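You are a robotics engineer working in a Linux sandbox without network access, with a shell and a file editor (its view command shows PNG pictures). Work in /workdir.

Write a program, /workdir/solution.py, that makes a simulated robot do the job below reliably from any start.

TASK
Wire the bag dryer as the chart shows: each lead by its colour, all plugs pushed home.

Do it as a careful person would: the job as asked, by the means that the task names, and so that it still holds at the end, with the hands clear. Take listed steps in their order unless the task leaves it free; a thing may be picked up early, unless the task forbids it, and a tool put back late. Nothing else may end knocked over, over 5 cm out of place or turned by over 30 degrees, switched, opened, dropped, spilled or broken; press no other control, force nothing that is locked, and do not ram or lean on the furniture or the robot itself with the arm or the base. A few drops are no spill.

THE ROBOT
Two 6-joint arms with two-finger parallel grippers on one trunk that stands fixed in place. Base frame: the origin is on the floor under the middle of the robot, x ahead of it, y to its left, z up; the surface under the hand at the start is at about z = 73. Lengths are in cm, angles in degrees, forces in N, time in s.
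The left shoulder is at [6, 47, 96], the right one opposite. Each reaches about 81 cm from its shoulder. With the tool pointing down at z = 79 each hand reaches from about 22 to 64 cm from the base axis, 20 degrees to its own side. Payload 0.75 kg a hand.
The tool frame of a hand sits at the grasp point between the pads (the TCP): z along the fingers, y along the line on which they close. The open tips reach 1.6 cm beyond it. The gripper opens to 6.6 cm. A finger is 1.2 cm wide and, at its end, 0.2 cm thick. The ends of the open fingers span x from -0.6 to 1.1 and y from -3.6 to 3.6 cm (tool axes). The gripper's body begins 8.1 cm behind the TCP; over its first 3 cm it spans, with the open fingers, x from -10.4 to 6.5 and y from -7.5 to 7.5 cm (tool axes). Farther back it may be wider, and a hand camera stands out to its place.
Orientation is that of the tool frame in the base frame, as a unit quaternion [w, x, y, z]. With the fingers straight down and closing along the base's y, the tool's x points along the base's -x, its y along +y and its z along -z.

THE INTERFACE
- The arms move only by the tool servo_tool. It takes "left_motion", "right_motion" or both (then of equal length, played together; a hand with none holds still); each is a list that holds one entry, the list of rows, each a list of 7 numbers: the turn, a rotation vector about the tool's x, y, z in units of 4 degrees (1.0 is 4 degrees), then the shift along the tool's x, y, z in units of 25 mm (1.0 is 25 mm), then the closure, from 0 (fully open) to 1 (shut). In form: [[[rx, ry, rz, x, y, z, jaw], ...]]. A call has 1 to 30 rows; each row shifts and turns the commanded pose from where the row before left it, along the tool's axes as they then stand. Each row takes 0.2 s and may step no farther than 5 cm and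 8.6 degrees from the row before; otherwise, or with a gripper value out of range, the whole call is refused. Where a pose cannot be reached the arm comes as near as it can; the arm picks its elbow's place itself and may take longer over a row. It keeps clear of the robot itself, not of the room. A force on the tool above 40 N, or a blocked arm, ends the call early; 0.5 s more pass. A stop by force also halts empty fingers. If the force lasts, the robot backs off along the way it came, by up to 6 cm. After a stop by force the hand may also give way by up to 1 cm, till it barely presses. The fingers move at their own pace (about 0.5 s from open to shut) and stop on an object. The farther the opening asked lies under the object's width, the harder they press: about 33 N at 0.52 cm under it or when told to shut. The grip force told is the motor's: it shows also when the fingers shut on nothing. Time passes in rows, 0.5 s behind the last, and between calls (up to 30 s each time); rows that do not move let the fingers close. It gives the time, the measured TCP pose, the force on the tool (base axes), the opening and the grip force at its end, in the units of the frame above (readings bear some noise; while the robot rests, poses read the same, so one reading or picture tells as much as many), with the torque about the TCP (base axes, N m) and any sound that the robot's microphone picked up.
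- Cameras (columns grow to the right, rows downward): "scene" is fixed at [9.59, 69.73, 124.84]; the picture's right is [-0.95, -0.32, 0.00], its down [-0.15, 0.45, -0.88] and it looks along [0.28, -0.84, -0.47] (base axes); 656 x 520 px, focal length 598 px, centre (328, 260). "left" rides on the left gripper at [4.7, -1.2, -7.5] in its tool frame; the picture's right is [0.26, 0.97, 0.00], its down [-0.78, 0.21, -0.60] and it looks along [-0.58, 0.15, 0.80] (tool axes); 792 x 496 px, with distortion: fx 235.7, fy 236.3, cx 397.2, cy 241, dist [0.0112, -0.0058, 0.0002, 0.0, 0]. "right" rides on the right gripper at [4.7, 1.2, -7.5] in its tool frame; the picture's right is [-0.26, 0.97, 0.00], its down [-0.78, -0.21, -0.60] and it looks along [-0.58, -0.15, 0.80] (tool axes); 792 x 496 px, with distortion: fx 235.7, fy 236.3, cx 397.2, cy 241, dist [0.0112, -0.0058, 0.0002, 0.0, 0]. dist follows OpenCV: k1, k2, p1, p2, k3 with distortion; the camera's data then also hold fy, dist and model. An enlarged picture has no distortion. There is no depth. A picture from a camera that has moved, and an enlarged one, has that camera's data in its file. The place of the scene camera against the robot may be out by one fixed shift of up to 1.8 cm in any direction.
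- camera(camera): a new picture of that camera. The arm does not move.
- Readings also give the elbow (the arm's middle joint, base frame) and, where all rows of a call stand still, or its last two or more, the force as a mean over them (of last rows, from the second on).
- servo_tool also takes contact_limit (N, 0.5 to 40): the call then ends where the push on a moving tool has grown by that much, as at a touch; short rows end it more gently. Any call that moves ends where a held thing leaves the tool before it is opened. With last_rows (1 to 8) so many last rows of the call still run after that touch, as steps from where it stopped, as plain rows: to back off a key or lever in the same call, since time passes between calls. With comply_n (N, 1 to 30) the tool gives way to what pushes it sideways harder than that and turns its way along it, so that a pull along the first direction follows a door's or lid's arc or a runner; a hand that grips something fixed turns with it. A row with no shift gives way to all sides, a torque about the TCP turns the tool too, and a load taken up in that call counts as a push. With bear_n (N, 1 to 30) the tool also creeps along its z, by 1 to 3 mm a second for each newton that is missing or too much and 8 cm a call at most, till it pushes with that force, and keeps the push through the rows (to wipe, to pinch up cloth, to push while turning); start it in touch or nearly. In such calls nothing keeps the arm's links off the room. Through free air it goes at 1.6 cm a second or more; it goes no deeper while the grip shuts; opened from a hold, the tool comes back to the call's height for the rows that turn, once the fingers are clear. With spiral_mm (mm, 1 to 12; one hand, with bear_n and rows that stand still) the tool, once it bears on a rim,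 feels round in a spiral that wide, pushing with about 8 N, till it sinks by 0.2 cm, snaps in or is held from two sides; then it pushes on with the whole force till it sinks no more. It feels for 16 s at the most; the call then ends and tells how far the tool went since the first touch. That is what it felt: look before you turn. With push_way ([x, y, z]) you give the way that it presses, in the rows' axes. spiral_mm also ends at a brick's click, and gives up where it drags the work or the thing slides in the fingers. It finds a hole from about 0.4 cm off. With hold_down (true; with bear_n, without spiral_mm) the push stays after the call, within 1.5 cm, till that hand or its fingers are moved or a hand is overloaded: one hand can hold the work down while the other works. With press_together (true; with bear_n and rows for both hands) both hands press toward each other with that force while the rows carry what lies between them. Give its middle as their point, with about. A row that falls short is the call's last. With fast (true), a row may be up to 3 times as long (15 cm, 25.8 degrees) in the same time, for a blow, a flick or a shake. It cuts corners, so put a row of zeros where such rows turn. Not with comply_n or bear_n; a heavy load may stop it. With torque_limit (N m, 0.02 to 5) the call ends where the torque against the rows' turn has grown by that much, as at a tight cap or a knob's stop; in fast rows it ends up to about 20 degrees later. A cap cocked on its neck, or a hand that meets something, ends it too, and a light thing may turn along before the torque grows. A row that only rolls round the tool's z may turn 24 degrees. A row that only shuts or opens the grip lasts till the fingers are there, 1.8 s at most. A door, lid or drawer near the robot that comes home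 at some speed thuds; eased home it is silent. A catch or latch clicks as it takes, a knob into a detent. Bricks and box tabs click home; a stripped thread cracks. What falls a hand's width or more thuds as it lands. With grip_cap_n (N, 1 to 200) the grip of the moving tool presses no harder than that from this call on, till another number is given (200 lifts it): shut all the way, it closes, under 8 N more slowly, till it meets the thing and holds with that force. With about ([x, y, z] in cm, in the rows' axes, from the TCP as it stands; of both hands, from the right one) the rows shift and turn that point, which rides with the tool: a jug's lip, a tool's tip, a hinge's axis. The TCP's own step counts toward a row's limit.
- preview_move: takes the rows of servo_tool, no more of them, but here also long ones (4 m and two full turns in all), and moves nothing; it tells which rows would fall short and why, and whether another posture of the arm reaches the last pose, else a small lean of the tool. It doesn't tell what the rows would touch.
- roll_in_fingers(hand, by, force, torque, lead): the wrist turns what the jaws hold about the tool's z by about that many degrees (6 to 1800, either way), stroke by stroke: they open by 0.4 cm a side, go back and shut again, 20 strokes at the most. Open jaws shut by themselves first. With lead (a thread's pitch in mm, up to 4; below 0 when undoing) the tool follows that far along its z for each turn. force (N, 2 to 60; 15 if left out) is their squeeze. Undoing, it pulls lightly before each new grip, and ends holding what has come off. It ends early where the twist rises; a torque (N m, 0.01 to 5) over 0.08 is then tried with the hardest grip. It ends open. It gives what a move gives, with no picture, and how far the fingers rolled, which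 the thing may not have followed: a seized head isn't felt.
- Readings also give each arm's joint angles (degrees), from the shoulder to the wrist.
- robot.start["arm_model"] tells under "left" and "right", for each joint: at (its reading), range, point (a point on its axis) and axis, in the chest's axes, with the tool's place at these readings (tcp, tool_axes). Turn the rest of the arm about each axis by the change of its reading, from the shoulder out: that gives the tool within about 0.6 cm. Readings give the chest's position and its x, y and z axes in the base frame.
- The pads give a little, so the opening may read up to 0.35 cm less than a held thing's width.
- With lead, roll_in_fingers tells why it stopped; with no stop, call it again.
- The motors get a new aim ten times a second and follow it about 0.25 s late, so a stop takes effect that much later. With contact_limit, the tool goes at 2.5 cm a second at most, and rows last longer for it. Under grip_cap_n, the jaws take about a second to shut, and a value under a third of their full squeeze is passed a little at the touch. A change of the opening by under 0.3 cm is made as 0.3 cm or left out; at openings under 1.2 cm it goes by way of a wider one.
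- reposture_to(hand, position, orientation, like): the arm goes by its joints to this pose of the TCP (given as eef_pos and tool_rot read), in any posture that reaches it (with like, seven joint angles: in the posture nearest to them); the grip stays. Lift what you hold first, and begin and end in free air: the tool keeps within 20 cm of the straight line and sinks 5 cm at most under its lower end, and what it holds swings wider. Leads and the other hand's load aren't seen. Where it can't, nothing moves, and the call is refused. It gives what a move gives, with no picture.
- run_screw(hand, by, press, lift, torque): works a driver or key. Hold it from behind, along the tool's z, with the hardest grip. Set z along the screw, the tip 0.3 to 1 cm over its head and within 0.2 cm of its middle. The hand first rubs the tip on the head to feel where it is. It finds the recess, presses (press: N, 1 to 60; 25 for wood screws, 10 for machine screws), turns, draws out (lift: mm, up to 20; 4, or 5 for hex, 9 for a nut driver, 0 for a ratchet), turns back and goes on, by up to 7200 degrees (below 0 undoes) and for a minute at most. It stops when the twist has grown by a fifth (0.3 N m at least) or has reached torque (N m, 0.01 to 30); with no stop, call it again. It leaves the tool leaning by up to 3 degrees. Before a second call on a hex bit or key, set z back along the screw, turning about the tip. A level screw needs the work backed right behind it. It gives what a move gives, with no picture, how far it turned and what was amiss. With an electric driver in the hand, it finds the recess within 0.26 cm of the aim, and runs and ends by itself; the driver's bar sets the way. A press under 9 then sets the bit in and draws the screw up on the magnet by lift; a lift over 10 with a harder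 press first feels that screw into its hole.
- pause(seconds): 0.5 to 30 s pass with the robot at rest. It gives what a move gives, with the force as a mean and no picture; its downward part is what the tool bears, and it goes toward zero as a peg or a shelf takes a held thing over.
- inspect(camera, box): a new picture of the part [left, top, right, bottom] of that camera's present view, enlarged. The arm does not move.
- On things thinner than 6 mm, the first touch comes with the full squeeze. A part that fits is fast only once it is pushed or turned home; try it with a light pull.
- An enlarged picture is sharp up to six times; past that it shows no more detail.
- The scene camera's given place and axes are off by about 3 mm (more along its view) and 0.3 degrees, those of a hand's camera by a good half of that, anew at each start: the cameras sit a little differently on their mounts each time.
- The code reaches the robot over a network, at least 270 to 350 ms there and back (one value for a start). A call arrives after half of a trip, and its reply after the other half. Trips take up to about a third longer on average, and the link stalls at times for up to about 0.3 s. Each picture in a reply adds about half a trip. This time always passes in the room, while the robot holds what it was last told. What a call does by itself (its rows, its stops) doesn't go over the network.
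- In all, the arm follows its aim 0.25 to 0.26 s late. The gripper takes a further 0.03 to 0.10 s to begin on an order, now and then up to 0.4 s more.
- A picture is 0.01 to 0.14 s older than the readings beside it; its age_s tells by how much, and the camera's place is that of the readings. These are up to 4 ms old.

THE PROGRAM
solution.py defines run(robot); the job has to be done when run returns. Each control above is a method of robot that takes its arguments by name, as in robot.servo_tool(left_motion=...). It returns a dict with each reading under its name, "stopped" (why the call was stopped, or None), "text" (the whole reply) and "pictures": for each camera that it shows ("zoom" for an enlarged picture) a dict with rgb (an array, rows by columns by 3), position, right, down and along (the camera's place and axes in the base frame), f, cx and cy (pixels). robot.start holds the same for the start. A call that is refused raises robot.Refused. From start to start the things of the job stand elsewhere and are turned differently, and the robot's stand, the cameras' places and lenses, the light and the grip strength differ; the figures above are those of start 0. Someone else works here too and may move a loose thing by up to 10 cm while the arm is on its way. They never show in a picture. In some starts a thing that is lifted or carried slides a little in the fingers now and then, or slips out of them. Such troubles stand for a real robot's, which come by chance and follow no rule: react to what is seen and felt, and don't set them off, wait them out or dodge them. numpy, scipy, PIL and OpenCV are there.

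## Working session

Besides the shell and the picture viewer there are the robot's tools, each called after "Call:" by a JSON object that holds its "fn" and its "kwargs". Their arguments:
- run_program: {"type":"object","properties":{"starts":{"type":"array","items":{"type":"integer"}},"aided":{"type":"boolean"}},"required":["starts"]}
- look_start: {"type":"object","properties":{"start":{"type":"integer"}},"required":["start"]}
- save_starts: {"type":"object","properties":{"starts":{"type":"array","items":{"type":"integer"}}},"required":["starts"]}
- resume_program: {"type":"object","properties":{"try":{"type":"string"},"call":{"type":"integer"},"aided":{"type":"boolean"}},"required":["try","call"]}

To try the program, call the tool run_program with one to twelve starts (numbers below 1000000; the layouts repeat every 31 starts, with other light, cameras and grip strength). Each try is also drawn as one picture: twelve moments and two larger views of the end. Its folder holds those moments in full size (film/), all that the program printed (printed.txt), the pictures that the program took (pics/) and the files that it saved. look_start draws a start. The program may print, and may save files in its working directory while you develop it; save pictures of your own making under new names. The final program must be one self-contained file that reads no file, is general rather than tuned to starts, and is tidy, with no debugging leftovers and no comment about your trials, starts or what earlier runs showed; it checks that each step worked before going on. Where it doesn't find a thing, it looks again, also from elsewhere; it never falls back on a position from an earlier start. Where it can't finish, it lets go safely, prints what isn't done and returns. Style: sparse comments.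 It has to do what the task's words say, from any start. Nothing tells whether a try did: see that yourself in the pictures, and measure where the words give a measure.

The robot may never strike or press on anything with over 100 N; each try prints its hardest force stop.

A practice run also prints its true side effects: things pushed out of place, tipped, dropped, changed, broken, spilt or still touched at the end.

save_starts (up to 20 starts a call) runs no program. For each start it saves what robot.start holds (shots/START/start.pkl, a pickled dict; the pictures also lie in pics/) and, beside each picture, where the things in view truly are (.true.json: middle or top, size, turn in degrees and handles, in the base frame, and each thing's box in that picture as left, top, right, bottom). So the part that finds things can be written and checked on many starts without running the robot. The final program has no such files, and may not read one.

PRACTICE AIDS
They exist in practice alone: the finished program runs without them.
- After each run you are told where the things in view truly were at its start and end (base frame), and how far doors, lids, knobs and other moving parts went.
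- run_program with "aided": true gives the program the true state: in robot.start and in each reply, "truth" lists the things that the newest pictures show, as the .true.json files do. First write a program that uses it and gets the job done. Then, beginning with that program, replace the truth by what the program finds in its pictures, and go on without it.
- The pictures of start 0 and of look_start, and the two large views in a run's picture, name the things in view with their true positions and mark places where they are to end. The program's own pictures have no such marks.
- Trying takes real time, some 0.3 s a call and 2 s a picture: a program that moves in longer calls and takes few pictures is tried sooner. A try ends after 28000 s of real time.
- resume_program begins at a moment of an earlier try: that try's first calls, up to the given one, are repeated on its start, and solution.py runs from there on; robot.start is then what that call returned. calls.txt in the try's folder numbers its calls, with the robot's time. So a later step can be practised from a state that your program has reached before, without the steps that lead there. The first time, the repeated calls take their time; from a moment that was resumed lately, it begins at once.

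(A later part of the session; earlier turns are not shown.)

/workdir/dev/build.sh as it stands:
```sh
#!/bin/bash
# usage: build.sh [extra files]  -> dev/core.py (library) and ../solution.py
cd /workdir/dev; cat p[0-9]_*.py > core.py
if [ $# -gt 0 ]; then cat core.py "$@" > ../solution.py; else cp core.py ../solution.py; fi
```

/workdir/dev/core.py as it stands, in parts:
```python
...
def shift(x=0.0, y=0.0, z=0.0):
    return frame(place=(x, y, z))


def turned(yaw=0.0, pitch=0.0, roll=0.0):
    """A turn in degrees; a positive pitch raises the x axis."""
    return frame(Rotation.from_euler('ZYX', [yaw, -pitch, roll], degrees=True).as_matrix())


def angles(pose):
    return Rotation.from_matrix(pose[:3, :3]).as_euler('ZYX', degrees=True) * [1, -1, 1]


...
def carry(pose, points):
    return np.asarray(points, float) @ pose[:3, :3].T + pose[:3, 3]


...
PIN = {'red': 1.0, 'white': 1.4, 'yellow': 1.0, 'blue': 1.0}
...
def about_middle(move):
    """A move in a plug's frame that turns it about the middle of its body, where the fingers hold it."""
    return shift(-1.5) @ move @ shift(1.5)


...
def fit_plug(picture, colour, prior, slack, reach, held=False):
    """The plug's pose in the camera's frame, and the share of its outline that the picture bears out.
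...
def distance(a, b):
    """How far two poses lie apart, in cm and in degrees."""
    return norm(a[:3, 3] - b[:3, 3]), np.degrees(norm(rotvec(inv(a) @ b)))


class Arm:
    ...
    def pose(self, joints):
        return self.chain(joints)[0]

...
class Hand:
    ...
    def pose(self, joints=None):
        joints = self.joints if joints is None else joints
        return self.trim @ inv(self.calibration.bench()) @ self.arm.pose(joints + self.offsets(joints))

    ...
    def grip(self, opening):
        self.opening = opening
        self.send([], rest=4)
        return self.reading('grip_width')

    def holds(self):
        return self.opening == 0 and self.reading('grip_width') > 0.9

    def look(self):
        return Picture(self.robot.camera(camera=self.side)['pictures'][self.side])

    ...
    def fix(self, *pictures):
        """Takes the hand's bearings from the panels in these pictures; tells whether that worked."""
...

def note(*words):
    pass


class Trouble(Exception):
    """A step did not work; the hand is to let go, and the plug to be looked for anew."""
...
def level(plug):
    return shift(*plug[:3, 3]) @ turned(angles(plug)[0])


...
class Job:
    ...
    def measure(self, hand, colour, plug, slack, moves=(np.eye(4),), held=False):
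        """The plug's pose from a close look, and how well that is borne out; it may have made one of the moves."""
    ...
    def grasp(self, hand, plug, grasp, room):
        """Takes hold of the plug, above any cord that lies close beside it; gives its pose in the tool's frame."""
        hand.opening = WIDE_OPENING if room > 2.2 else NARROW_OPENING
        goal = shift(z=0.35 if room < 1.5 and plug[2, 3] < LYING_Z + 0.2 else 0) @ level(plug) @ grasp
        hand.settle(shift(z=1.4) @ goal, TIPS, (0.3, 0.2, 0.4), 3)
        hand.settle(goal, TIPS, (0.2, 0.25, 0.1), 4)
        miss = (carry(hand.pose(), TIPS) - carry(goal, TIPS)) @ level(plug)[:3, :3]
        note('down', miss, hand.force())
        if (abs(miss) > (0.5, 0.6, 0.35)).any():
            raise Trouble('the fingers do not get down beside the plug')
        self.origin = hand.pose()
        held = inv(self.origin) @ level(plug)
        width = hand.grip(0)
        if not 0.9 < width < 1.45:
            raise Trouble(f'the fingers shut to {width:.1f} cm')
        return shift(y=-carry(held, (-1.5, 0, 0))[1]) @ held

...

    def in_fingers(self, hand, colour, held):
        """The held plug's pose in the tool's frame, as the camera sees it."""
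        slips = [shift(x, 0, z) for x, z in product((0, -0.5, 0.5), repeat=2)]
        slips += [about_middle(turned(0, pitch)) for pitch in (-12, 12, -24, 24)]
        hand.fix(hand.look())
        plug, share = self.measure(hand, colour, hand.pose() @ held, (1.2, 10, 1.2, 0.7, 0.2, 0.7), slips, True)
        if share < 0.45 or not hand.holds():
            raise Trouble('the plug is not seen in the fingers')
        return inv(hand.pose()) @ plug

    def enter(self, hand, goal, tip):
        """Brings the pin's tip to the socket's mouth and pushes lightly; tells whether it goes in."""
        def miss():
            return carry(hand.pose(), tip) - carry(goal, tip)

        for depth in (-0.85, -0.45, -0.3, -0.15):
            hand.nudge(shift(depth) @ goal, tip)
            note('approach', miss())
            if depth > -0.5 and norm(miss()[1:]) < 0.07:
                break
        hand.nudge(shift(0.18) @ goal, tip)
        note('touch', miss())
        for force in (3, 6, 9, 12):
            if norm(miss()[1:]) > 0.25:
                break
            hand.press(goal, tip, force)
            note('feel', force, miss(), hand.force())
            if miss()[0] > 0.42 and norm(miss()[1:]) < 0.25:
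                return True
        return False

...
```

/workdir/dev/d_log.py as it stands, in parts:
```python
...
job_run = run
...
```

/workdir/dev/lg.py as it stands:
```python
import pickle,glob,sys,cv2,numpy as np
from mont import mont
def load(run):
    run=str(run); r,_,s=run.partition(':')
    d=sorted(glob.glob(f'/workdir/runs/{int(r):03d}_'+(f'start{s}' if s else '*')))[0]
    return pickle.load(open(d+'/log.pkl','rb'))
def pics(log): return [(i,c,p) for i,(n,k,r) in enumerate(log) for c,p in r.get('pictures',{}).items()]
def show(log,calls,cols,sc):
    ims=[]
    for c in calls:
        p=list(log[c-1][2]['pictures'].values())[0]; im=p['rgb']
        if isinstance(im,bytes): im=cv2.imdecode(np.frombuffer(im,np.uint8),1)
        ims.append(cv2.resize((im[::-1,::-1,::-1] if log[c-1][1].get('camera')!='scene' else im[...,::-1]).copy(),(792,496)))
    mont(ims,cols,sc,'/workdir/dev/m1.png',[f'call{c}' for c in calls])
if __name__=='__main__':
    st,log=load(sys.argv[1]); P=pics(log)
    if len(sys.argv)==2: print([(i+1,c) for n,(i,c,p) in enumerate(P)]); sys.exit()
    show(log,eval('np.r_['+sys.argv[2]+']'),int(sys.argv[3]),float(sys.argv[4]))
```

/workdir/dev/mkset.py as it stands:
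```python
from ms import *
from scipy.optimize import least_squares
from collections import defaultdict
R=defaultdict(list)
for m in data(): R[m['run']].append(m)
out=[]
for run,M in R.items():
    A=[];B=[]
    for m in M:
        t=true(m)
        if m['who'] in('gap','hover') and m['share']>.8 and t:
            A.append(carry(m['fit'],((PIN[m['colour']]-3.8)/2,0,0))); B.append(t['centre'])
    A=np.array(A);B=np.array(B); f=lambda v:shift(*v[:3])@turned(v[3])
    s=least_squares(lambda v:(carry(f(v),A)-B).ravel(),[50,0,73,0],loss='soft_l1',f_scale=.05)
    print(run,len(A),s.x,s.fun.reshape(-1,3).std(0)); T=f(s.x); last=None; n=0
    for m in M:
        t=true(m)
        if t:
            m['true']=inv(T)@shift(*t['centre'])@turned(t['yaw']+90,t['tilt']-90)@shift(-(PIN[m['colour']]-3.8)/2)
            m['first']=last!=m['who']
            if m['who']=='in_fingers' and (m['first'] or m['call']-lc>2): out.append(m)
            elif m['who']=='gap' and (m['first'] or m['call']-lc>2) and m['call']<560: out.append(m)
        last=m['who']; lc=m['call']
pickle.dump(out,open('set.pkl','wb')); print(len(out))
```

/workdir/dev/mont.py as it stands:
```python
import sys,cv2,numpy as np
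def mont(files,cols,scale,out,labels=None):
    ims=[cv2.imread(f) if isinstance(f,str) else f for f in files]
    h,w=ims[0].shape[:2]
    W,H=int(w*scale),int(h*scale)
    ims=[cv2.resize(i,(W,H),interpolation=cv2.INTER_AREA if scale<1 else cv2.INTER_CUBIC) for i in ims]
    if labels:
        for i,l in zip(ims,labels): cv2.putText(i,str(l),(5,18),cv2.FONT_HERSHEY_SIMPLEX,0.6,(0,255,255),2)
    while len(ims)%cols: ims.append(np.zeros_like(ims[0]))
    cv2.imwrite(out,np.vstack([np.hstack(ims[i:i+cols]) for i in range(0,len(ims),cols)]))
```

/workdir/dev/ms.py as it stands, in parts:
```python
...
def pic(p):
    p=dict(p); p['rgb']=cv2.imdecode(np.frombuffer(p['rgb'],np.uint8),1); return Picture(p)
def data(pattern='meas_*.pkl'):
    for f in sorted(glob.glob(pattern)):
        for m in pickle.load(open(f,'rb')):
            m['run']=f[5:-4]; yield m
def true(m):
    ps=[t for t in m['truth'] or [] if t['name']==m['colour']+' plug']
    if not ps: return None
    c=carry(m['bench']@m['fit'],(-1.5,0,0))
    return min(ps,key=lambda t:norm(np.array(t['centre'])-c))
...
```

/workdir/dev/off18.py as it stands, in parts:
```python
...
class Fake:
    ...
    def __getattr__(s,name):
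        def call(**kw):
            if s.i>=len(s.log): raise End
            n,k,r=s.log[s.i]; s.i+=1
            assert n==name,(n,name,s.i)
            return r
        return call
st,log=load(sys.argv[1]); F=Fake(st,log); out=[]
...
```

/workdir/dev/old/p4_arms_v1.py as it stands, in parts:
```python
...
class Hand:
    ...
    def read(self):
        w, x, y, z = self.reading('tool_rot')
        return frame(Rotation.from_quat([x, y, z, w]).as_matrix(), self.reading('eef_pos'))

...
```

```bash
cd /workdir/dev; python3 - <<'EOF'
s=open('off18.py').read()
s=s.replace("            return r\n        return call","            for p in r.get('pictures',{}).values():\n                if isinstance(p['rgb'],bytes): p['rgb']=cv2.imdecode(np.frombuffer(p['rgb'],np.uint8),1)\n            return r\n        return call")
open('off18.py','w').write(s)
EOF
export OMP_NUM_THREADS=1 OPENBLAS_NUM_THREADS=1; time (echo 10 25 4 21 27 28 3 18 | xargs -n1 -P2 sh -c 'python3 off18.py 18:$0 2>&1 | tail -2')
```

```text
All plugs are home.
41 378
All plugs are home.
42 393
All plugs are home.
36 349
All plugs are home.
38 364
All plugs are home.
41 361
All plugs are home.
41 396
All plugs are home.
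49 400
All plugs are home.
36 316
real	1m40.551s
user	3m12.525s
sys	0m2.342s
```

```bash
cd /workdir/dev; ls meas_*; cp set.pkl set17.pkl; sed -e "s/data()/data('meas_18_*.pkl')/; s/set.pkl/set18.pkl/" mkset.py > mkset18.py; python3 mkset18.py
```

```text
meas_17_14.pkl
meas_17_20.pkl
meas_17_5.pkl
meas_17_6.pkl
meas_18_10.pkl
meas_18_18.pkl
meas_18_21.pkl
meas_18_25.pkl
meas_18_27.pkl
meas_18_28.pkl
meas_18_3.pkl
meas_18_4.pkl
18_10 31 [ 48.   -10.    73.17   0.03] [0.06 0.05 0.09]
18_18 26 [47.98 -0.   73.18 -0.06] [0.05 0.04 0.07]
18_21 25 [47.96 10.   73.19  0.04] [0.06 0.04 0.06]
18_25 27 [ 48.   -10.    73.16   0.03] [0.07 0.05 0.09]
18_27 33 [52.98  5.01 73.17  0.02] [0.06 0.04 0.06]
18_28 27 [53.01 -5.   73.17  0.02] [0.05 0.04 0.05]
18_3 38 [48.01  0.01 73.17 -0.03] [0.08 0.05 0.07]
18_4 28 [48.   10.   73.17 -0.  ] [0.04 0.05 0.07]
232
```

```bash
cd /workdir/dev; cat > t40.py <<'EOF'
from ms import *
S=pickle.load(open('set18.pkl','rb'))
def err(m,T):
    tip=(PIN[m['colour']],0,0); return np.r_[carry(T,tip)-carry(m['true'],tip),(angles(T)-angles(m['true']))[:2]]
if __name__=='__main__':
    E=[]
    for m in S:
        if m['who']=='in_fingers':
            z=pic(m['zoom']); prior=inv(m['cam0'])@m['prior']
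            a,b=err(m,m['cam']@prior),err(m,m['fit'])
            T,sh=fit_plug(z,m['colour'],prior,(1,2.5,1,.07,.15,.07),.3,True); c=err(m,m['cam']@T)
            if m['first']: E.append(np.r_[a,b,c])
            print(m['run'],m['call'],m['side'][0],m['colour'][:3],'F' if m['first'] else ' ',round(angles(m['true'])[1],1),a,b,round(m['share'],2),c,round(sh,2))
    E=np.array(E).reshape(-1,3,5); print(E.mean(0)); print(E.std(0))
EOF
python3 t40.py
```

```text
18_10 41 r yel F -0.0 [ 0.08  0.07 -0.01 -0.04 -0.14] [ 0.03 -0.04 -0.05 -0.46  0.01] 1.0 [ 0.04 -0.04 -0.05 -0.43  0.12] 1.0
18_10 76 r blu F -0.0 [ 0.08  0.16 -0.07  0.03 -0.39] [-0.03  0.09 -0.03  0.02 -1.  ] 0.85 [ 0.06  0.07 -0.05  0.15 -0.11] 0.84
18_10 107 r yel F -0.0 [-0.11 -0.01 -0.18 -1.25 -0.36] [-0.05 -0.04 -0.07 -0.19 -0.85] 0.94 [-0.03 -0.04 -0.07 -0.18 -0.52] 0.96
18_10 137 r blu F -0.0 [-0.    0.02 -0.05 -0.91 -0.19] [ 0.07 -0.03 -0.02 -0.35  0.02] 0.88 [ 0.04 -0.03 -0.01 -0.4  -0.32] 0.89
18_10 150 r blu   -0.0 [ 0.08  0.06 -0.01  0.4  -0.08] [ 0.14  0.02 -0.05  0.05  0.4 ] 0.92 [ 0.09  0.03 -0.04 -0.03 -0.36] 0.9
18_10 182 l whi F -0.0 [-0.11  0.09  0.01  0.53 -0.06] [ 0.01 -0.   -0.02  0.12  0.45] 0.9 [-0.06 -0.01 -0.01  0.22 -0.48] 0.9
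18_10 189 l whi   -1.0 [ 0.06 -0.03 -0.04 -0.31  0.9 ] [ 0.07 -0.03 -0.03 -0.33  1.01] 0.84 [ 0.07 -0.03 -0.03 -0.3   0.89] 0.84
18_10 207 l whi   -2.0 [ 0.09 -0.11  0.   -0.96  0.76] [ 0.06 -0.08 -0.04 -0.39  0.19] 0.94 [ 0.07 -0.07 -0.04 -0.4   0.3 ] 0.95
18_10 238 l red F -0.0 [ 0.06  0.02  0.1  -0.76  0.85] [ 0.07 -0.07  0.01 -0.77  0.18] 0.76 [ 0.05 -0.08  0.02 -0.81 -0.09] 0.78
18_10 298 r whi F -0.0 [-0.09 -0.01 -0.07 -0.17 -0.05] [ 0.03 -0.05 -0.01 -0.17  0.5 ] 0.81 [-0.01 -0.04 -0.01 -0.24 -0.04] 0.81
18_10 345 r red F -3.0 [-0.04 -0.    0.28 -0.03  2.8 ] [ 0.01 -0.05 -0.   -0.13  0.24] 0.9 [-0.07 -0.03  0.02 -0.23 -0.71] 0.91
18_18 36 r yel F -1.0 [ 0.04 -0.09 -0.02 -0.12 -0.06] [0.05 0.   0.05 0.38 0.55] 0.85 [ 0.06 -0.    0.05  0.38  0.73] 0.85
18_18 68 r blu F -1.0 [-0.02 -0.08 -0.04 -0.67  0.95] [-0.05 -0.01 -0.04 -0.26  0.14] 0.69 [-0.02 -0.02 -0.05 -0.22  0.55] 0.7
18_18 98 r blu F -0.0 [ 0.08 -0.05 -0.02 -0.62  0.1 ] [ 0.08 -0.01 -0.05 -0.2   0.45] 0.9 [ 0.06 -0.01 -0.04 -0.24  0.13] 0.9
18_18 129 r yel F -0.0 [-0.11  0.03  0.   -0.34 -0.48] [ 0.21 -0.05 -0.09  0.16  4.81] 0.78 [-0.1  -0.01 -0.05 -0.5  -1.19] 0.74
18_18 144 r yel   -8.0 [0.33 0.02 0.06 0.51 7.54] [ 0.31  0.05 -0.05  1.06  6.53] 0.83 [ 0.29  0.05 -0.05  1.    6.13] 0.8
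18_18 174 l whi F -0.0 [-0.   -0.18  0.   -0.69 -0.74] [-0.07 -0.08  0.   -0.36 -1.29] 0.69 [-0.01 -0.07 -0.01 -0.48 -0.98] 0.68
18_18 203 l red F -0.0 [ 0.03 -0.14 -0.08 -0.31  0.03] [ 0.04 -0.03 -0.1  -0.27 -0.6 ] 0.61 [ 0.04 -0.03 -0.1  -0.28 -0.56] 0.62
18_18 246 l red F -0.0 [ 0.   -0.09  0.02  0.35  0.05] [ 0.05  0.01 -0.01  0.07 -0.02] 0.81 [ 0.02  0.01 -0.    0.11 -0.44] 0.81
18_18 275 l whi F -0.0 [-0.06 -0.17  0.   -0.81 -0.05] [-0.08 -0.09  0.09 -0.98  0.7 ] 0.61 [-0.06 -0.08  0.05 -0.85  0.49] 0.59
18_21 38 r yel F -1.0 [-0.07  0.12  0.08 -0.01  0.3 ] [ 0.03 -0.01  0.04  0.54  2.81] 0.83 [-0.09  0.01  0.06  0.27  0.58] 0.85
18_21 65 r blu F -0.0 [ 0.09  0.19  0.04 -0.29 -0.47] [ 0.01  0.11 -0.05  0.19 -1.02] 0.74 [ 0.03  0.1  -0.06  0.17 -0.87] 0.73
18_21 76 r blu   -0.0 [-0.01  0.03  0.02  0.13 -0.36] [-0.05  0.06  0.03  0.54 -0.62] 0.66 [-0.02  0.06  0.03  0.58 -0.26] 0.66
18_21 89 r blu   -2.0 [-0.07  0.11  0.18 -0.12  2.06] [-0.02  0.1   0.04  0.02  0.69] 0.63 [-0.08  0.11  0.05 -0.06  0.02] 0.65
18_21 123 l blu F -0.0 [ 0.02  0.14  0.04 -0.98  0.1 ] [ 0.09  0.06 -0.02 -0.54  0.41] 0.84 [ 0.04  0.05 -0.01 -0.44 -0.46] 0.83
18_21 151 l whi F -0.0 [-0.06  0.05  0.01 -0.73 -0.05] [-0.01 -0.03  0.07 -0.55  1.11] 0.55 [-0.03 -0.04  0.06 -0.58  0.58] 0.53
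18_21 169 l whi   -2.0 [ 0.09 -0.04 -0.04 -0.08  0.33] [ 0.05 -0.03 -0.04 -0.23 -0.19] 0.82 [ 0.08 -0.03 -0.04 -0.29  0.27] 0.81
18_21 204 l red F -0.0 [0.08 0.09 0.06 0.44 0.14] [ 0.08 -0.02  0.    0.26  0.53] 0.77 [ 0.05 -0.03  0.01  0.3   0.23] 0.76
18_21 238 l yel F -0.0 [-0.07  0.16 -0.01 -0.04 -0.44] [ 0.02  0.03 -0.07 -0.18  1.17] 0.85 [-0.07  0.02 -0.05 -0.01 -0.41] 0.86
18_21 284 l red F -0.0 [-0.01  0.14 -0.01  0.02  0.03] [ 0.06  0.06 -0.03  0.19  0.69] 0.92 [ 0.01  0.05 -0.02  0.3  -0.12] 0.92
18_21 316 l whi F -0.0 [-0.13  0.12  0.02 -0.48 -0.2 ] [-0.08  0.02  0.07 -0.72  1.17] 0.58 [-0.12  0.01  0.05 -0.7   0.3 ] 0.57
18_25 33 r yel F -3.0 [-0.07 -0.02  0.12  0.16  2.88] [ 0.05  0.01 -0.01  0.13  1.93] 0.85 [-0.05  0.03  0.01  0.03  0.71] 0.87
18_25 62 r blu F -0.0 [ 0.04 -0.05  0.02 -0.15 -0.41] [-0.04 -0.04  0.02 -0.66 -0.78] 0.68 [ 0.03 -0.05  0.01 -0.51 -0.23] 0.68
18_25 74 r blu   1.0 [ 0.    0.07 -0.04 -0.06 -1.01] [-0.2   0.12  0.15  0.64  2.68] 0.55 [-0.06  0.1   0.1   1.    2.84] 0.51
18_25 85 r blu   -0.0 [-0.26  0.1   0.03 -0.21  0.05] [-0.    0.07 -0.02  0.03 -0.58] 0.68 [-0.18  0.11  0.02 -0.32 -2.06] 0.67
18_25 120 l whi F -0.0 [ 0.05  0.22 -0.01  0.3  -0.05] [0.12 0.03 0.   0.15 0.73] 0.53 [0.07 0.02 0.   0.12 0.03] 0.53
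18_25 148 l red F -0.0 [ 0.05  0.11 -0.07  0.08 -0.22] [ 0.1  -0.11 -0.1  -0.43 -0.33] 0.65 [ 0.07 -0.12 -0.1  -0.39 -0.76] 0.65
18_25 194 r red F -0.0 [ 0.04 -0.03  0.04 -0.3  -0.42] [ 0.12  0.   -0.04  0.09  0.31] 0.82 [ 0.03  0.02 -0.02 -0.07 -1.07] 0.82
18_25 226 r whi F 2.0 [-0.11 -0.08 -0.22 -0.18 -2.28] [ 0.12  0.03 -0.06  1.23  1.96] 0.4 [-0.03  0.05 -0.19  0.82 -2.86] 0.33
18_25 244 r whi F -4.0 [0.07 0.03 0.18 0.8  4.12] [0.03 0.02 0.1  0.27 4.95] 0.58 [0.01 0.02 0.1  0.29 4.48] 0.57
18_25 261 r whi   -5.0 [-0.01  0.    0.14  0.01  4.31] [ 0.27 -0.04 -0.06  0.37  2.83] 0.69 [ 0.02 -0.01 -0.01 -0.02  0.73] 0.67
18_25 308 r blu F -0.0 [-0.01 -0.03  0.04 -0.01 -0.55] [ 0.06 -0.02 -0.07  0.27  0.02] 0.87 [-0.03 -0.   -0.05  0.14 -1.26] 0.88
18_25 336 r yel F -1.0 [-0.06  0.06  0.09  0.71  0.25] [0.06 0.04 0.01 0.62 1.76] 0.83 [-0.06  0.07  0.03  0.43 -0.32] 0.85
18_27 48 r yel F -0.0 [-0.07 -0.06  0.04  0.7   0.09] [ 0.05  0.08 -0.03  0.71  1.63] 0.9 [-0.05  0.1  -0.01  0.6  -0.07] 0.91
18_27 79 r blu F -0.0 [ 0.02 -0.14  0.   -0.49 -0.17] [-0.06  0.07 -0.04  0.3  -0.35] 0.81 [-0.02  0.06 -0.05  0.31  0.09] 0.76
18_27 110 l whi F 1.0 [ 0.04 -0.13 -0.    0.24 -0.34] [-0.03 -0.02 -0.03  0.18  0.05] 0.63 [-0.02 -0.01 -0.04  0.2  -0.  ] 0.63
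18_27 137 l red F -1.0 [ 0.01 -0.16  0.01 -0.13  0.55] [ 0.05 -0.06  0.03 -0.41 -0.07] 0.8 [ 0.05 -0.06  0.03 -0.41  0.01] 0.8
18_27 168 l whi F -0.0 [-0.07 -0.07  0.12  0.21  0.13] [-0.09  0.03  0.04 -0.15 -0.  ] 0.76 [-0.11  0.03  0.05 -0.14 -0.25] 0.76
18_27 217 l red F -0.0 [ 0.01 -0.04  0.   -0.14 -0.19] [-0.03  0.05 -0.07 -0.24 -1.01] 1.0 [-0.02  0.05 -0.07 -0.25 -0.92] 1.0
18_27 247 r blu F -0.0 [-0.01 -0.   -0.1   0.88 -0.02] [ 0.09  0.02 -0.02  0.45  0.54] 0.83 [ 0.04  0.03 -0.02  0.41  0.13] 0.83
18_27 320 l yel F -0.0 [-0.06 -0.05 -0.07  0.08 -0.4 ] [-0.05  0.01 -0.02  0.25 -0.68] 0.93 [-0.03  0.02 -0.02  0.22 -0.48] 0.94
18_28 33 r yel F -0.0 [-0.01 -0.1  -0.06 -0.33 -0.23] [ 0.08 -0.02 -0.02  0.26  0.93] 0.97 [ 0.03 -0.01 -0.01  0.18  0.2 ] 0.97
18_28 64 r blu F -1.0 [ 0.05 -0.02 -0.02  0.16  0.98] [ 0.07  0.03 -0.02  0.12  0.89] 0.75 [ 0.06  0.03 -0.02  0.13  0.84] 0.75
18_28 77 r blu   -0.0 [ 0.05  0.03 -0.1  -0.68 -0.78] [-0.02  0.07 -0.04 -0.18 -0.63] 0.7 [ 0.04  0.05 -0.07 -0.31 -0.22] 0.67
18_28 109 l whi F -0.0 [0.01 0.14 0.05 0.38 0.17] [ 0.04  0.   -0.05 -0.2   0.43] 0.77 [-0.01 -0.01 -0.04 -0.14 -0.3 ] 0.78
18_28 122 l whi   -0.0 [ 0.04 -0.01 -0.   -0.09 -0.67] [ 0.03 -0.02  0.01  0.03 -0.5 ] 0.62 [ 0.04 -0.02  0.01  0.02 -0.48] 0.62
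18_28 150 l red F -0.0 [0.29 0.09 0.03 0.26 0.02] [ 0.05 -0.04 -0.13  0.05 -1.04] 0.76 [ 0.12 -0.01 -0.15  0.16 -0.12] 0.74
18_28 195 r blu F -0.0 [ 0.01 -0.08 -0.01 -0.21 -0.32] [ 0.07 -0.01 -0.05  0.2   0.17] 0.83 [ 0.01  0.   -0.04  0.12 -0.62] 0.82
18_28 225 r yel F -0.0 [-0.01 -0.04  0.01  0.93 -0.54] [ 0.09 -0.   -0.05  0.46 -0.05] 0.98 [ 0.02  0.01 -0.03  0.41 -1.11] 0.98
18_28 237 r yel   -2.0 [ 0.08 -0.09  0.09 -1.36  2.13] [ 0.04 -0.02 -0.03 -0.19 -0.68] 0.9 [ 0.08 -0.02 -0.04 -0.16 -0.19] 0.91
18_28 286 l red F -0.0 [ 0.02  0.09 -0.13  0.07  0.26] [-0.04  0.02 -0.08  0.36 -0.88] 0.98 [ 0.03  0.03 -0.1   0.26 -0.16] 0.98
18_28 320 r whi F -0.0 [ 0.04 -0.05 -0.05  0.15 -0.49] [-0.02  0.   -0.08  0.07 -0.79] 0.75 [ 0.02 -0.   -0.08  0.1  -0.47] 0.71
18_28 329 r whi   -0.0 [-0.07  0.03 -0.02 -0.05 -0.15] [0.14 0.01 0.01 0.46 3.4 ] 0.68 [-0.07  0.04 -0.01  0.06  0.16] 0.71
18_28 345 r whi   -4.0 [ 0.18 -0.01  0.04  0.67  3.18] [0.08 0.   0.05 0.56 1.82] 0.77 [ 0.17 -0.01  0.03  0.7   2.82] 0.78
18_3 51 r yel F -0.0 [ 0.12 -0.18  0.    0.66 -0.45] [0.26 0.03 0.   0.81 3.58] 0.93 [0.12 0.05 0.02 0.54 0.6 ] 0.93
18_3 79 r blu F -1.0 [ 0.05 -0.22  0.07 -0.22  0.6 ] [0.03 0.03 0.04 0.22 0.34] 0.74 [0.04 0.03 0.04 0.19 0.41] 0.76
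18_3 111 r yel F -0.0 [ 0.1  -0.2   0.1  -0.94  0.08] [ 0.32  0.02 -0.09  0.43  6.04] 0.89 [ 0.02  0.05 -0.06 -0.38 -0.68] 0.81
18_3 121 r yel   -9.0 [ 0.35 -0.04  0.07  1.    8.32] [ 0.29 -0.03 -0.09  0.92  4.15] 0.85 [ 0.34 -0.03 -0.09  1.05  5.37] 0.89
18_3 139 r yel   -6.0 [0.28 0.02 0.01 1.43 5.81] [ 0.23 -0.04 -0.02  0.45  4.72] 0.84 [ 0.26 -0.04 -0.03  0.52  5.29] 0.81
18_3 169 r blu F -1.0 [ 0.05 -0.12  0.11  0.14  0.99] [ 0.06  0.09 -0.    0.64  0.8 ] 0.93 [0.02 0.09 0.01 0.59 0.2 ] 0.93
18_3 199 l whi F -0.0 [ 0.05 -0.01 -0.08 -0.71 -0.19] [ 0.03 -0.07 -0.05 -0.78  0.81] 0.87 [ 0.03 -0.07 -0.05 -0.75  0.67] 0.86
18_3 233 l red F -0.0 [ 0.08  0.01 -0.04  0.52 -0.41] [ 0.08 -0.06 -0.02  0.05 -0.44] 0.83 [ 0.08 -0.06 -0.03  0.06 -0.4 ] 0.84
18_3 276 l red F -0.0 [-0.01  0.09  0.01  0.46 -0.31] [ 0.05  0.06 -0.07  0.17 -0.29] 1.0 [-0.01  0.05 -0.06  0.26 -1.05] 1.0
18_3 310 l whi F -0.0 [0.01 0.1  0.08 0.24 0.07] [0.07 0.09 0.04 0.02 0.95] 0.86 [0.01 0.08 0.05 0.08 0.1 ] 0.85
18_4 36 r yel F -1.0 [ 0.05 -0.    0.13 -0.51  0.67] [ 0.09  0.04  0.05 -0.16  1.53] 0.97 [ 0.03  0.05  0.06 -0.29  0.49] 0.97
18_4 63 r blu F -1.0 [0.17 0.01 0.28 0.63 1.84] [-0.02  0.02  0.02  0.46 -0.45] 0.84 [0.04 0.02 0.02 0.68 0.42] 0.79
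18_4 94 l whi F -1.0 [-0.11 -0.05  0.05  0.45  0.44] [-0.18 -0.06  0.02  0.4  -0.39] 0.83 [-0.12 -0.05  0.01  0.28 -0.07] 0.83
18_4 129 l red F -0.0 [ 0.1  -0.06  0.06  0.08 -0.18] [ 0.02 -0.04  0.03  0.37 -0.3 ] 0.82 [ 0.06 -0.03  0.02  0.32  0.04] 0.82
18_4 194 l whi F -1.0 [0.04 0.04 0.07 0.54 1.06] [0.03 0.06 0.04 0.27 0.13] 0.73 [0.04 0.06 0.03 0.25 0.35] 0.74
18_4 226 l red F -0.0 [ 0.   -0.03  0.09 -0.04  0.01] [ 0.09  0.   -0.02 -0.05 -0.09] 0.99 [ 0.01 -0.01  0.    0.05 -1.07] 0.99
18_4 269 l blu F -0.0 [ 0.02 -0.07 -0.04 -0.64 -0.28] [ 0.01 -0.02 -0.08 -0.62 -0.31] 0.88 [-0.   -0.03 -0.07 -0.6  -0.49] 0.88
18_4 300 l yel F -1.0 [ 0.09 -0.05  0.09  0.24  0.83] [ 0.04 -0.02 -0.03 -0.11 -0.2 ] 0.94 [ 0.04 -0.02 -0.03 -0.1  -0.24] 0.95
[[ 0.01 -0.01  0.02 -0.04  0.14]
 [ 0.04  0.   -0.02  0.03  0.51]
 [ 0.01  0.   -0.02 -0.01 -0.14]]
[[0.07 0.1  0.09 0.49 0.89]
 [0.08 0.05 0.05 0.42 1.39]
 [0.05 0.05 0.05 0.38 0.85]]
```

```bash
cd /workdir/dev; cat > t41.py <<'EOF'
from t40 import *
import sys
S17=pickle.load(open('set17.pkl','rb'))
H=[m for m in S+S17 if m['who']=='in_fingers' and m['first'] and m['true'][2,0]>-.2]
for m in H: m['z']=pic(m['zoom'])
slips = [shift(x, 0, z) for x, z in product((0, -0.5, 0.5), repeat=2)]+[about_middle(turned(0, pitch)) for pitch in (-12, 12, -24, 24)]
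def meas(m,prior,tight,loose,margin,stop=.85):
    best=(prior,-1)
    for mv,slack in ([(np.eye(4),tight)] if tight else [])+[(s,loose) for s in slips]:
        T,sh=fit_plug(m['z'],m['colour'],prior@mv,slack,.3,True)
        if sh>best[1]+(margin if slack is loose and best[2:]==(True,) else .04): best=T,sh,slack is tight
        if sh>stop: break
    return best[:2]
L=(1.2,10,1.2,.7,.2,.7)
opts=[(None,L,.04),((1,2.5,1,.07,.15,.07),L,.12),((1,2.5,1,.07,.15,.07),(1.2,5,1.2,.25,.2,.25),.12),((1,3,1,.1,.15,.1),(1.2,5,1.2,.25,.2,.25),.12)]
for tight,loose,margin in opts[int(sys.argv[1])::2]:
  rng=np.random.default_rng(0)
  for amp in (0,.4,1):
    E=[]
    for m in H:
        prior=inv(m['cam0'])@m['prior']
        if amp:
            d=rng.uniform(-.6,.6,2)*amp; prior=prior@about_middle(shift(d[0],0,d[1])@turned(0,amp*rng.uniform(-12,12)))
        T,sh=meas(m,prior,tight,loose,margin); e=err(m,m['cam']@T); E.append(np.r_[e,sh])
    E=np.array(E); print(tight,loose,margin,amp,len(E),np.mean(E,0),np.std(E,0),E[:,-1].min(),'n>2.5deg',(abs(E[:,4])>2.5).sum(),'tip>.2',(norm(E[:,1:3],axis=1)>.2).sum(),flush=True)
EOF
export OMP_NUM_THREADS=1 OPENBLAS_NUM_THREADS=1; time (python3 t41.py 0 > o0.txt & python3 t41.py 1 > o1.txt; wait); cat o0.txt o1.txt
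```

```text
None (1.2, 10, 1.2, 0.7, 0.2, 0.7) 0.04 0 100 [ 0.03  0.   -0.01  0.06  0.43  0.82] [0.07 0.05 0.05 0.39 1.24 0.13] 0.3956404855203413 n>2.5deg 6 tip>.2 0
None (1.2, 10, 1.2, 0.7, 0.2, 0.7) 0.04 0.4 100 [ 0.03  0.   -0.01  0.06  0.41  0.82] [0.07 0.05 0.05 0.39 1.11 0.13] 0.3999217429743454 n>2.5deg 5 tip>.2 0
None (1.2, 10, 1.2, 0.7, 0.2, 0.7) 0.04 1 100 [ 0.04  0.   -0.01  0.06  0.43  0.82] [0.08 0.05 0.05 0.4  1.16 0.12] 0.4224753322893681 n>2.5deg 6 tip>.2 0
(1, 2.5, 1, 0.07, 0.15, 0.07) (1.2, 5, 1.2, 0.25, 0.2, 0.25) 0.12 0 100 [ 0.    0.   -0.01  0.03 -0.12  0.81] [0.06 0.05 0.05 0.36 0.78 0.13] 0.33408737771586744 n>2.5deg 2 tip>.2 0
(1, 2.5, 1, 0.07, 0.15, 0.07) (1.2, 5, 1.2, 0.25, 0.2, 0.25) 0.12 0.4 100 [ 0.01  0.   -0.01  0.04 -0.02  0.81] [0.12 0.05 0.07 0.4  1.62 0.13] 0.38156342149989864 n>2.5deg 10 tip>.2 3
(1, 2.5, 1, 0.07, 0.15, 0.07) (1.2, 5, 1.2, 0.25, 0.2, 0.25) 0.12 1 100 [ 0.04  0.   -0.02  0.05  0.27  0.8 ] [0.16 0.06 0.09 0.44 2.23 0.14] 0.28931659102564644 n>2.5deg 20 tip>.2 4
(1, 2.5, 1, 0.07, 0.15, 0.07) (1.2, 10, 1.2, 0.7, 0.2, 0.7) 0.12 0 100 [ 0.    0.   -0.01  0.03 -0.12  0.81] [0.06 0.05 0.05 0.36 0.78 0.13] 0.33408737771586744 n>2.5deg 2 tip>.2 0
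(1, 2.5, 1, 0.07, 0.15, 0.07) (1.2, 10, 1.2, 0.7, 0.2, 0.7) 0.12 0.4 100 [ 0.01  0.   -0.01  0.04 -0.06  0.81] [0.12 0.05 0.07 0.39 1.59 0.13] 0.38156342149989864 n>2.5deg 9 tip>.2 3
(1, 2.5, 1, 0.07, 0.15, 0.07) (1.2, 10, 1.2, 0.7, 0.2, 0.7) 0.12 1 100 [ 0.05  0.   -0.02  0.08  0.41  0.81] [0.13 0.05 0.08 0.44 2.07 0.13] 0.4224753322893681 n>2.5deg 15 tip>.2 2
(1, 3, 1, 0.1, 0.15, 0.1) (1.2, 5, 1.2, 0.25, 0.2, 0.25) 0.12 0 100 [ 0.01  0.   -0.01  0.03 -0.05  0.82] [0.06 0.05 0.05 0.35 0.73 0.13] 0.295988625460322 n>2.5deg 1 tip>.2 0
(1, 3, 1, 0.1, 0.15, 0.1) (1.2, 5, 1.2, 0.25, 0.2, 0.25) 0.12 0.4 100 [ 0.01  0.   -0.01  0.05  0.03  0.81] [0.11 0.05 0.06 0.39 1.49 0.13] 0.35886690112205777 n>2.5deg 8 tip>.2 1
(1, 3, 1, 0.1, 0.15, 0.1) (1.2, 5, 1.2, 0.25, 0.2, 0.25) 0.12 1 100 [ 0.03  0.   -0.02  0.05  0.14  0.8 ] [0.18 0.06 0.08 0.44 2.29 0.13] 0.3167960813307544 n>2.5deg 26 tip>.2 3
real	1m55.034s
user	3m44.754s
sys	0m1.211s
```

```bash
cd /workdir/dev; cat > t42.py <<'EOF'
from t40 import *
import sys
S17=pickle.load(open('set17.pkl','rb'))
H=[m for m in S+S17 if m['who']=='in_fingers' and m['first'] and m['true'][2,0]>-.2]
for m in H: m['z']=pic(m['zoom'])
slips = [shift(x, 0, z) for x, z in product((0, -0.5, 0.5), repeat=2)]+[about_middle(turned(0, pitch)) for pitch in (-12, 12, -24, 24)]
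def meas(m,prior,tight,loose,lim,least):
    T,sh=fit_plug(m['z'],m['colour'],prior,tight,.3,True)
    d=(carry(inv(prior)@T,[(-1.5,0,0)])[0]-(-1.5,0,0))[::2]
    if sh>least and norm(d)<lim[0] and abs(angles(inv(prior)@T)[1])<lim[1]: return T,sh,1
    best=(prior,0)
    for mv in slips:
        T,sh=fit_plug(m['z'],m['colour'],prior@mv,loose,.3,True)
        if sh>best[1]+.04: best=T,sh
        if sh>.85: break
    return *best,0
L=(1.2,10,1.2,.7,.2,.7)
opts=[((1,3,1,.1,.15,.1),L,(.2,3),.5),((1,3,1,.1,.15,.1),L,(.15,2.5),.5)]
for tight,loose,lim,least in opts[int(sys.argv[1])::2]:
  rng=np.random.default_rng(0)
  for amp in (0,.4,1):
    E=[]
    for m in H:
        prior=inv(m['cam0'])@m['prior']
        if amp:
            d=rng.uniform(-.6,.6,2)*amp; prior=prior@about_middle(shift(d[0],0,d[1])@turned(0,amp*rng.uniform(-12,12)))
        T,sh,k=meas(m,prior,tight,loose,lim,least); e=err(m,m['cam']@T); E.append(np.r_[e,k,sh])
    E=np.array(E); print(tight,lim,amp,len(E),np.mean(E,0),np.std(E,0),E[:,-1].min(),'n>2.5deg',(abs(E[:,4])>2.5).sum(),'tip>.2',(norm(E[:,1:3],axis=1)>.2).sum(),flush=True)
EOF
export OMP_NUM_THREADS=1 OPENBLAS_NUM_THREADS=1; time (python3 t42.py 0 > o0.txt & python3 t42.py 1 > o1.txt; wait); cat o0.txt o1.txt
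```

```text
(1, 3, 1, 0.1, 0.15, 0.1) (0.2, 3) 0 100 [ 0.01  0.   -0.01  0.03 -0.02  0.95  0.82] [0.06 0.05 0.05 0.36 0.75 0.22 0.13] 0.3956404855203413 n>2.5deg 1 tip>.2 0
(1, 3, 1, 0.1, 0.15, 0.1) (0.2, 3) 0.4 100 [ 0.01  0.   -0.01  0.06  0.15  0.54  0.81] [0.09 0.05 0.05 0.4  1.43 0.5  0.13] 0.3999217429743454 n>2.5deg 8 tip>.2 1
(1, 3, 1, 0.1, 0.15, 0.1) (0.2, 3) 1 100 [ 0.03  0.   -0.01  0.07  0.36  0.09  0.81] [0.11 0.05 0.05 0.4  1.43 0.29 0.13] 0.4224753322893681 n>2.5deg 9 tip>.2 1
(1, 3, 1, 0.1, 0.15, 0.1) (0.15, 2.5) 0 100 [ 0.01  0.   -0.01  0.04  0.05  0.92  0.82] [0.06 0.05 0.05 0.36 0.97 0.27 0.13] 0.3956404855203413 n>2.5deg 2 tip>.2 0
(1, 3, 1, 0.1, 0.15, 0.1) (0.15, 2.5) 0.4 100 [ 0.02  0.   -0.01  0.06  0.25  0.34  0.82] [0.09 0.05 0.05 0.4  1.34 0.47 0.13] 0.3999217429743454 n>2.5deg 8 tip>.2 1
(1, 3, 1, 0.1, 0.15, 0.1) (0.15, 2.5) 1 100 [ 0.03  0.   -0.01  0.07  0.36  0.05  0.81] [0.1  0.05 0.05 0.4  1.35 0.22 0.13] 0.4224753322893681 n>2.5deg 8 tip>.2 1
real	0m37.497s
user	1m9.838s
sys	0m1.133s
```

```bash
cd /workdir/dev; cat > t43.py <<'EOF'
from ms import *
E=[]
for m in data():
    if m['who']=='hover' and m['share']>.55:
        t=true(m)
        if not t: continue
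        a=angles(m['fit']); E.append((t['tilt']-90,a[1],a[2],m['fit'][2,3]))
        if abs(t['tilt']-90)>1 or abs(a[1])>2: print(m['run'],m['call'],m['colour'],t['tilt']-90,a,m['fit'][2,3].round(2),round(m['share'],2))
E=np.array(E); print(len(E),(E[:,1]-E[:,0]).mean(),(E[:,1]-E[:,0]).std(),E[:,2].std(),E[:,3].mean(),E[:,3].std())
EOF
python3 t43.py
```

```text
17_14 139 white -2 [-0.95 -1.64 -0.27] 0.5 1.0
17_20 114 yellow -3 [19.9  -2.76  0.33] 0.42 1.0
17_20 173 white -2 [16.75 -2.5   0.05] 0.56 1.0
17_5 100 blue -3 [ 4.18 -3.85  0.02] 0.49 1.0
17_5 104 blue -3 [ 3.72 -2.89  0.14] 0.42 1.0
18_10 318 red -3 [ 1.2  -3.05  0.12] 0.45 1.0
18_10 322 red -3 [ 1.2  -3.09  0.12] 0.46 1.0
18_10 337 red -3 [ 4.21 -3.4   0.3 ] 0.45 1.0
18_25 27 yellow -3 [-18.23  -4.48  -0.84] 0.48 0.98
18_25 237 white -4 [16.74 -3.65  0.33] 0.49 1.0
136 -0.39145575875228383 0.48736444405660795 0.3329135884324011 0.47156268598728524 0.04945566906032574
```

```bash
cd /workdir/dev; python3 - <<'EOF'
s=open('p5_job.py').read()
old=s[s.index("    def in_fingers("):s.index("    def enter(")]
new='''    def in_fingers(self, hand, colour, held):
        """The held plug's pose in the tool's frame, as the camera sees it; it may have slid."""
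        hand.fix(hand.look())
        due = hand.pose() @ held
        plug, share = self.measure(hand, colour, due, (1, 3, 1, 0.1, 0.15, 0.1), held=True)
        slid = carry(inv(due) @ plug, (-1.5, 0, 0)) + (1.5, 0, 0)
        if share < 0.5 or norm(slid[::2]) > 0.2 or distance(plug, due)[1] > 3:
            slips = [shift(x, 0, z) for x, z in product((0, -0.5, 0.5), repeat=2)]
            slips += [about_middle(turned(0, pitch)) for pitch in (-12, 12, -24, 24)]
            plug, share = self.measure(hand, colour, due, (1.2, 10, 1.2, 0.7, 0.2, 0.7), slips, True)
        if share < 0.35 or not hand.holds():
            raise Trouble('the plug is not seen in the fingers')
        return inv(hand.pose()) @ plug

'''
s=s.replace(old,new)
s=s.replace("held = inv(self.origin) @ level(plug)\n","held = inv(self.origin) @ level(plug) @ turned(0, angles(plug)[1])\n")
open('p5_job.py','w').write(s)
EOF
cat > x9.py <<'EOF'

def trial(robot):
    seed = int(abs(robot.start['left_eef_pos'][0] * 100 + robot.start['right_eef_pos'][1] * 100000))
    rng = np.random.default_rng(seed)
    picks = set(rng.choice(10, 2, replace=False).tolist()) if rng.random() < INJECT else ()
    print('inject at', picks)
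    orig, n = Job.convey, [0]
    def convey(self, hand, held, *places):
        k = n[0]; n[0] += 1
        if k in picks:
            m = int(rng.integers(2, len(places) + 1))
            orig(self, hand, held, *places[:m]); note('!! INJECT', m, (hand.pose() @ held)[:3, 3])
            hand.grip(3.5); hand.grip(0)
            raise Trouble('injected slip')
        orig(self, hand, held, *places)
    Job.convey = convey
    job_run(robot)
INJECT = 0.55
EOF
cat > strip.py <<'EOF'
import re,ast
s=open('/workdir/dev/core.py').read()
s=s.replace("def note(*words):\n    pass\n\n\n","")
s=re.sub(r"\n +if seen:\n +note\(.*\)","",s)
s=re.sub(r"\n +note\(.*\)","",s)
assert 'note(' not in s
ast.parse(s)
open('/workdir/dev/final.py','w').write(s)
print(len(s.split('\n')),'lines; longest',max(map(len,s.split('\n'))))
EOF
./build.sh d_log.py x9.py; python3 strip.py; python3 -m pyflakes final.py 2>&1 | head; python3 -c "
print([l+31*k for l,k in zip((1,2,7,8,9,11,12,13,15,16,17,19),(3,7,12,20,33,41,57,64,78,85,99,104))])"
```

```text
1347 lines; longest 125
python3.13: No module named pyflakes
[94, 219, 379, 628, 1032, 1282, 1779, 1997, 2433, 2651, 3086, 3243]
```

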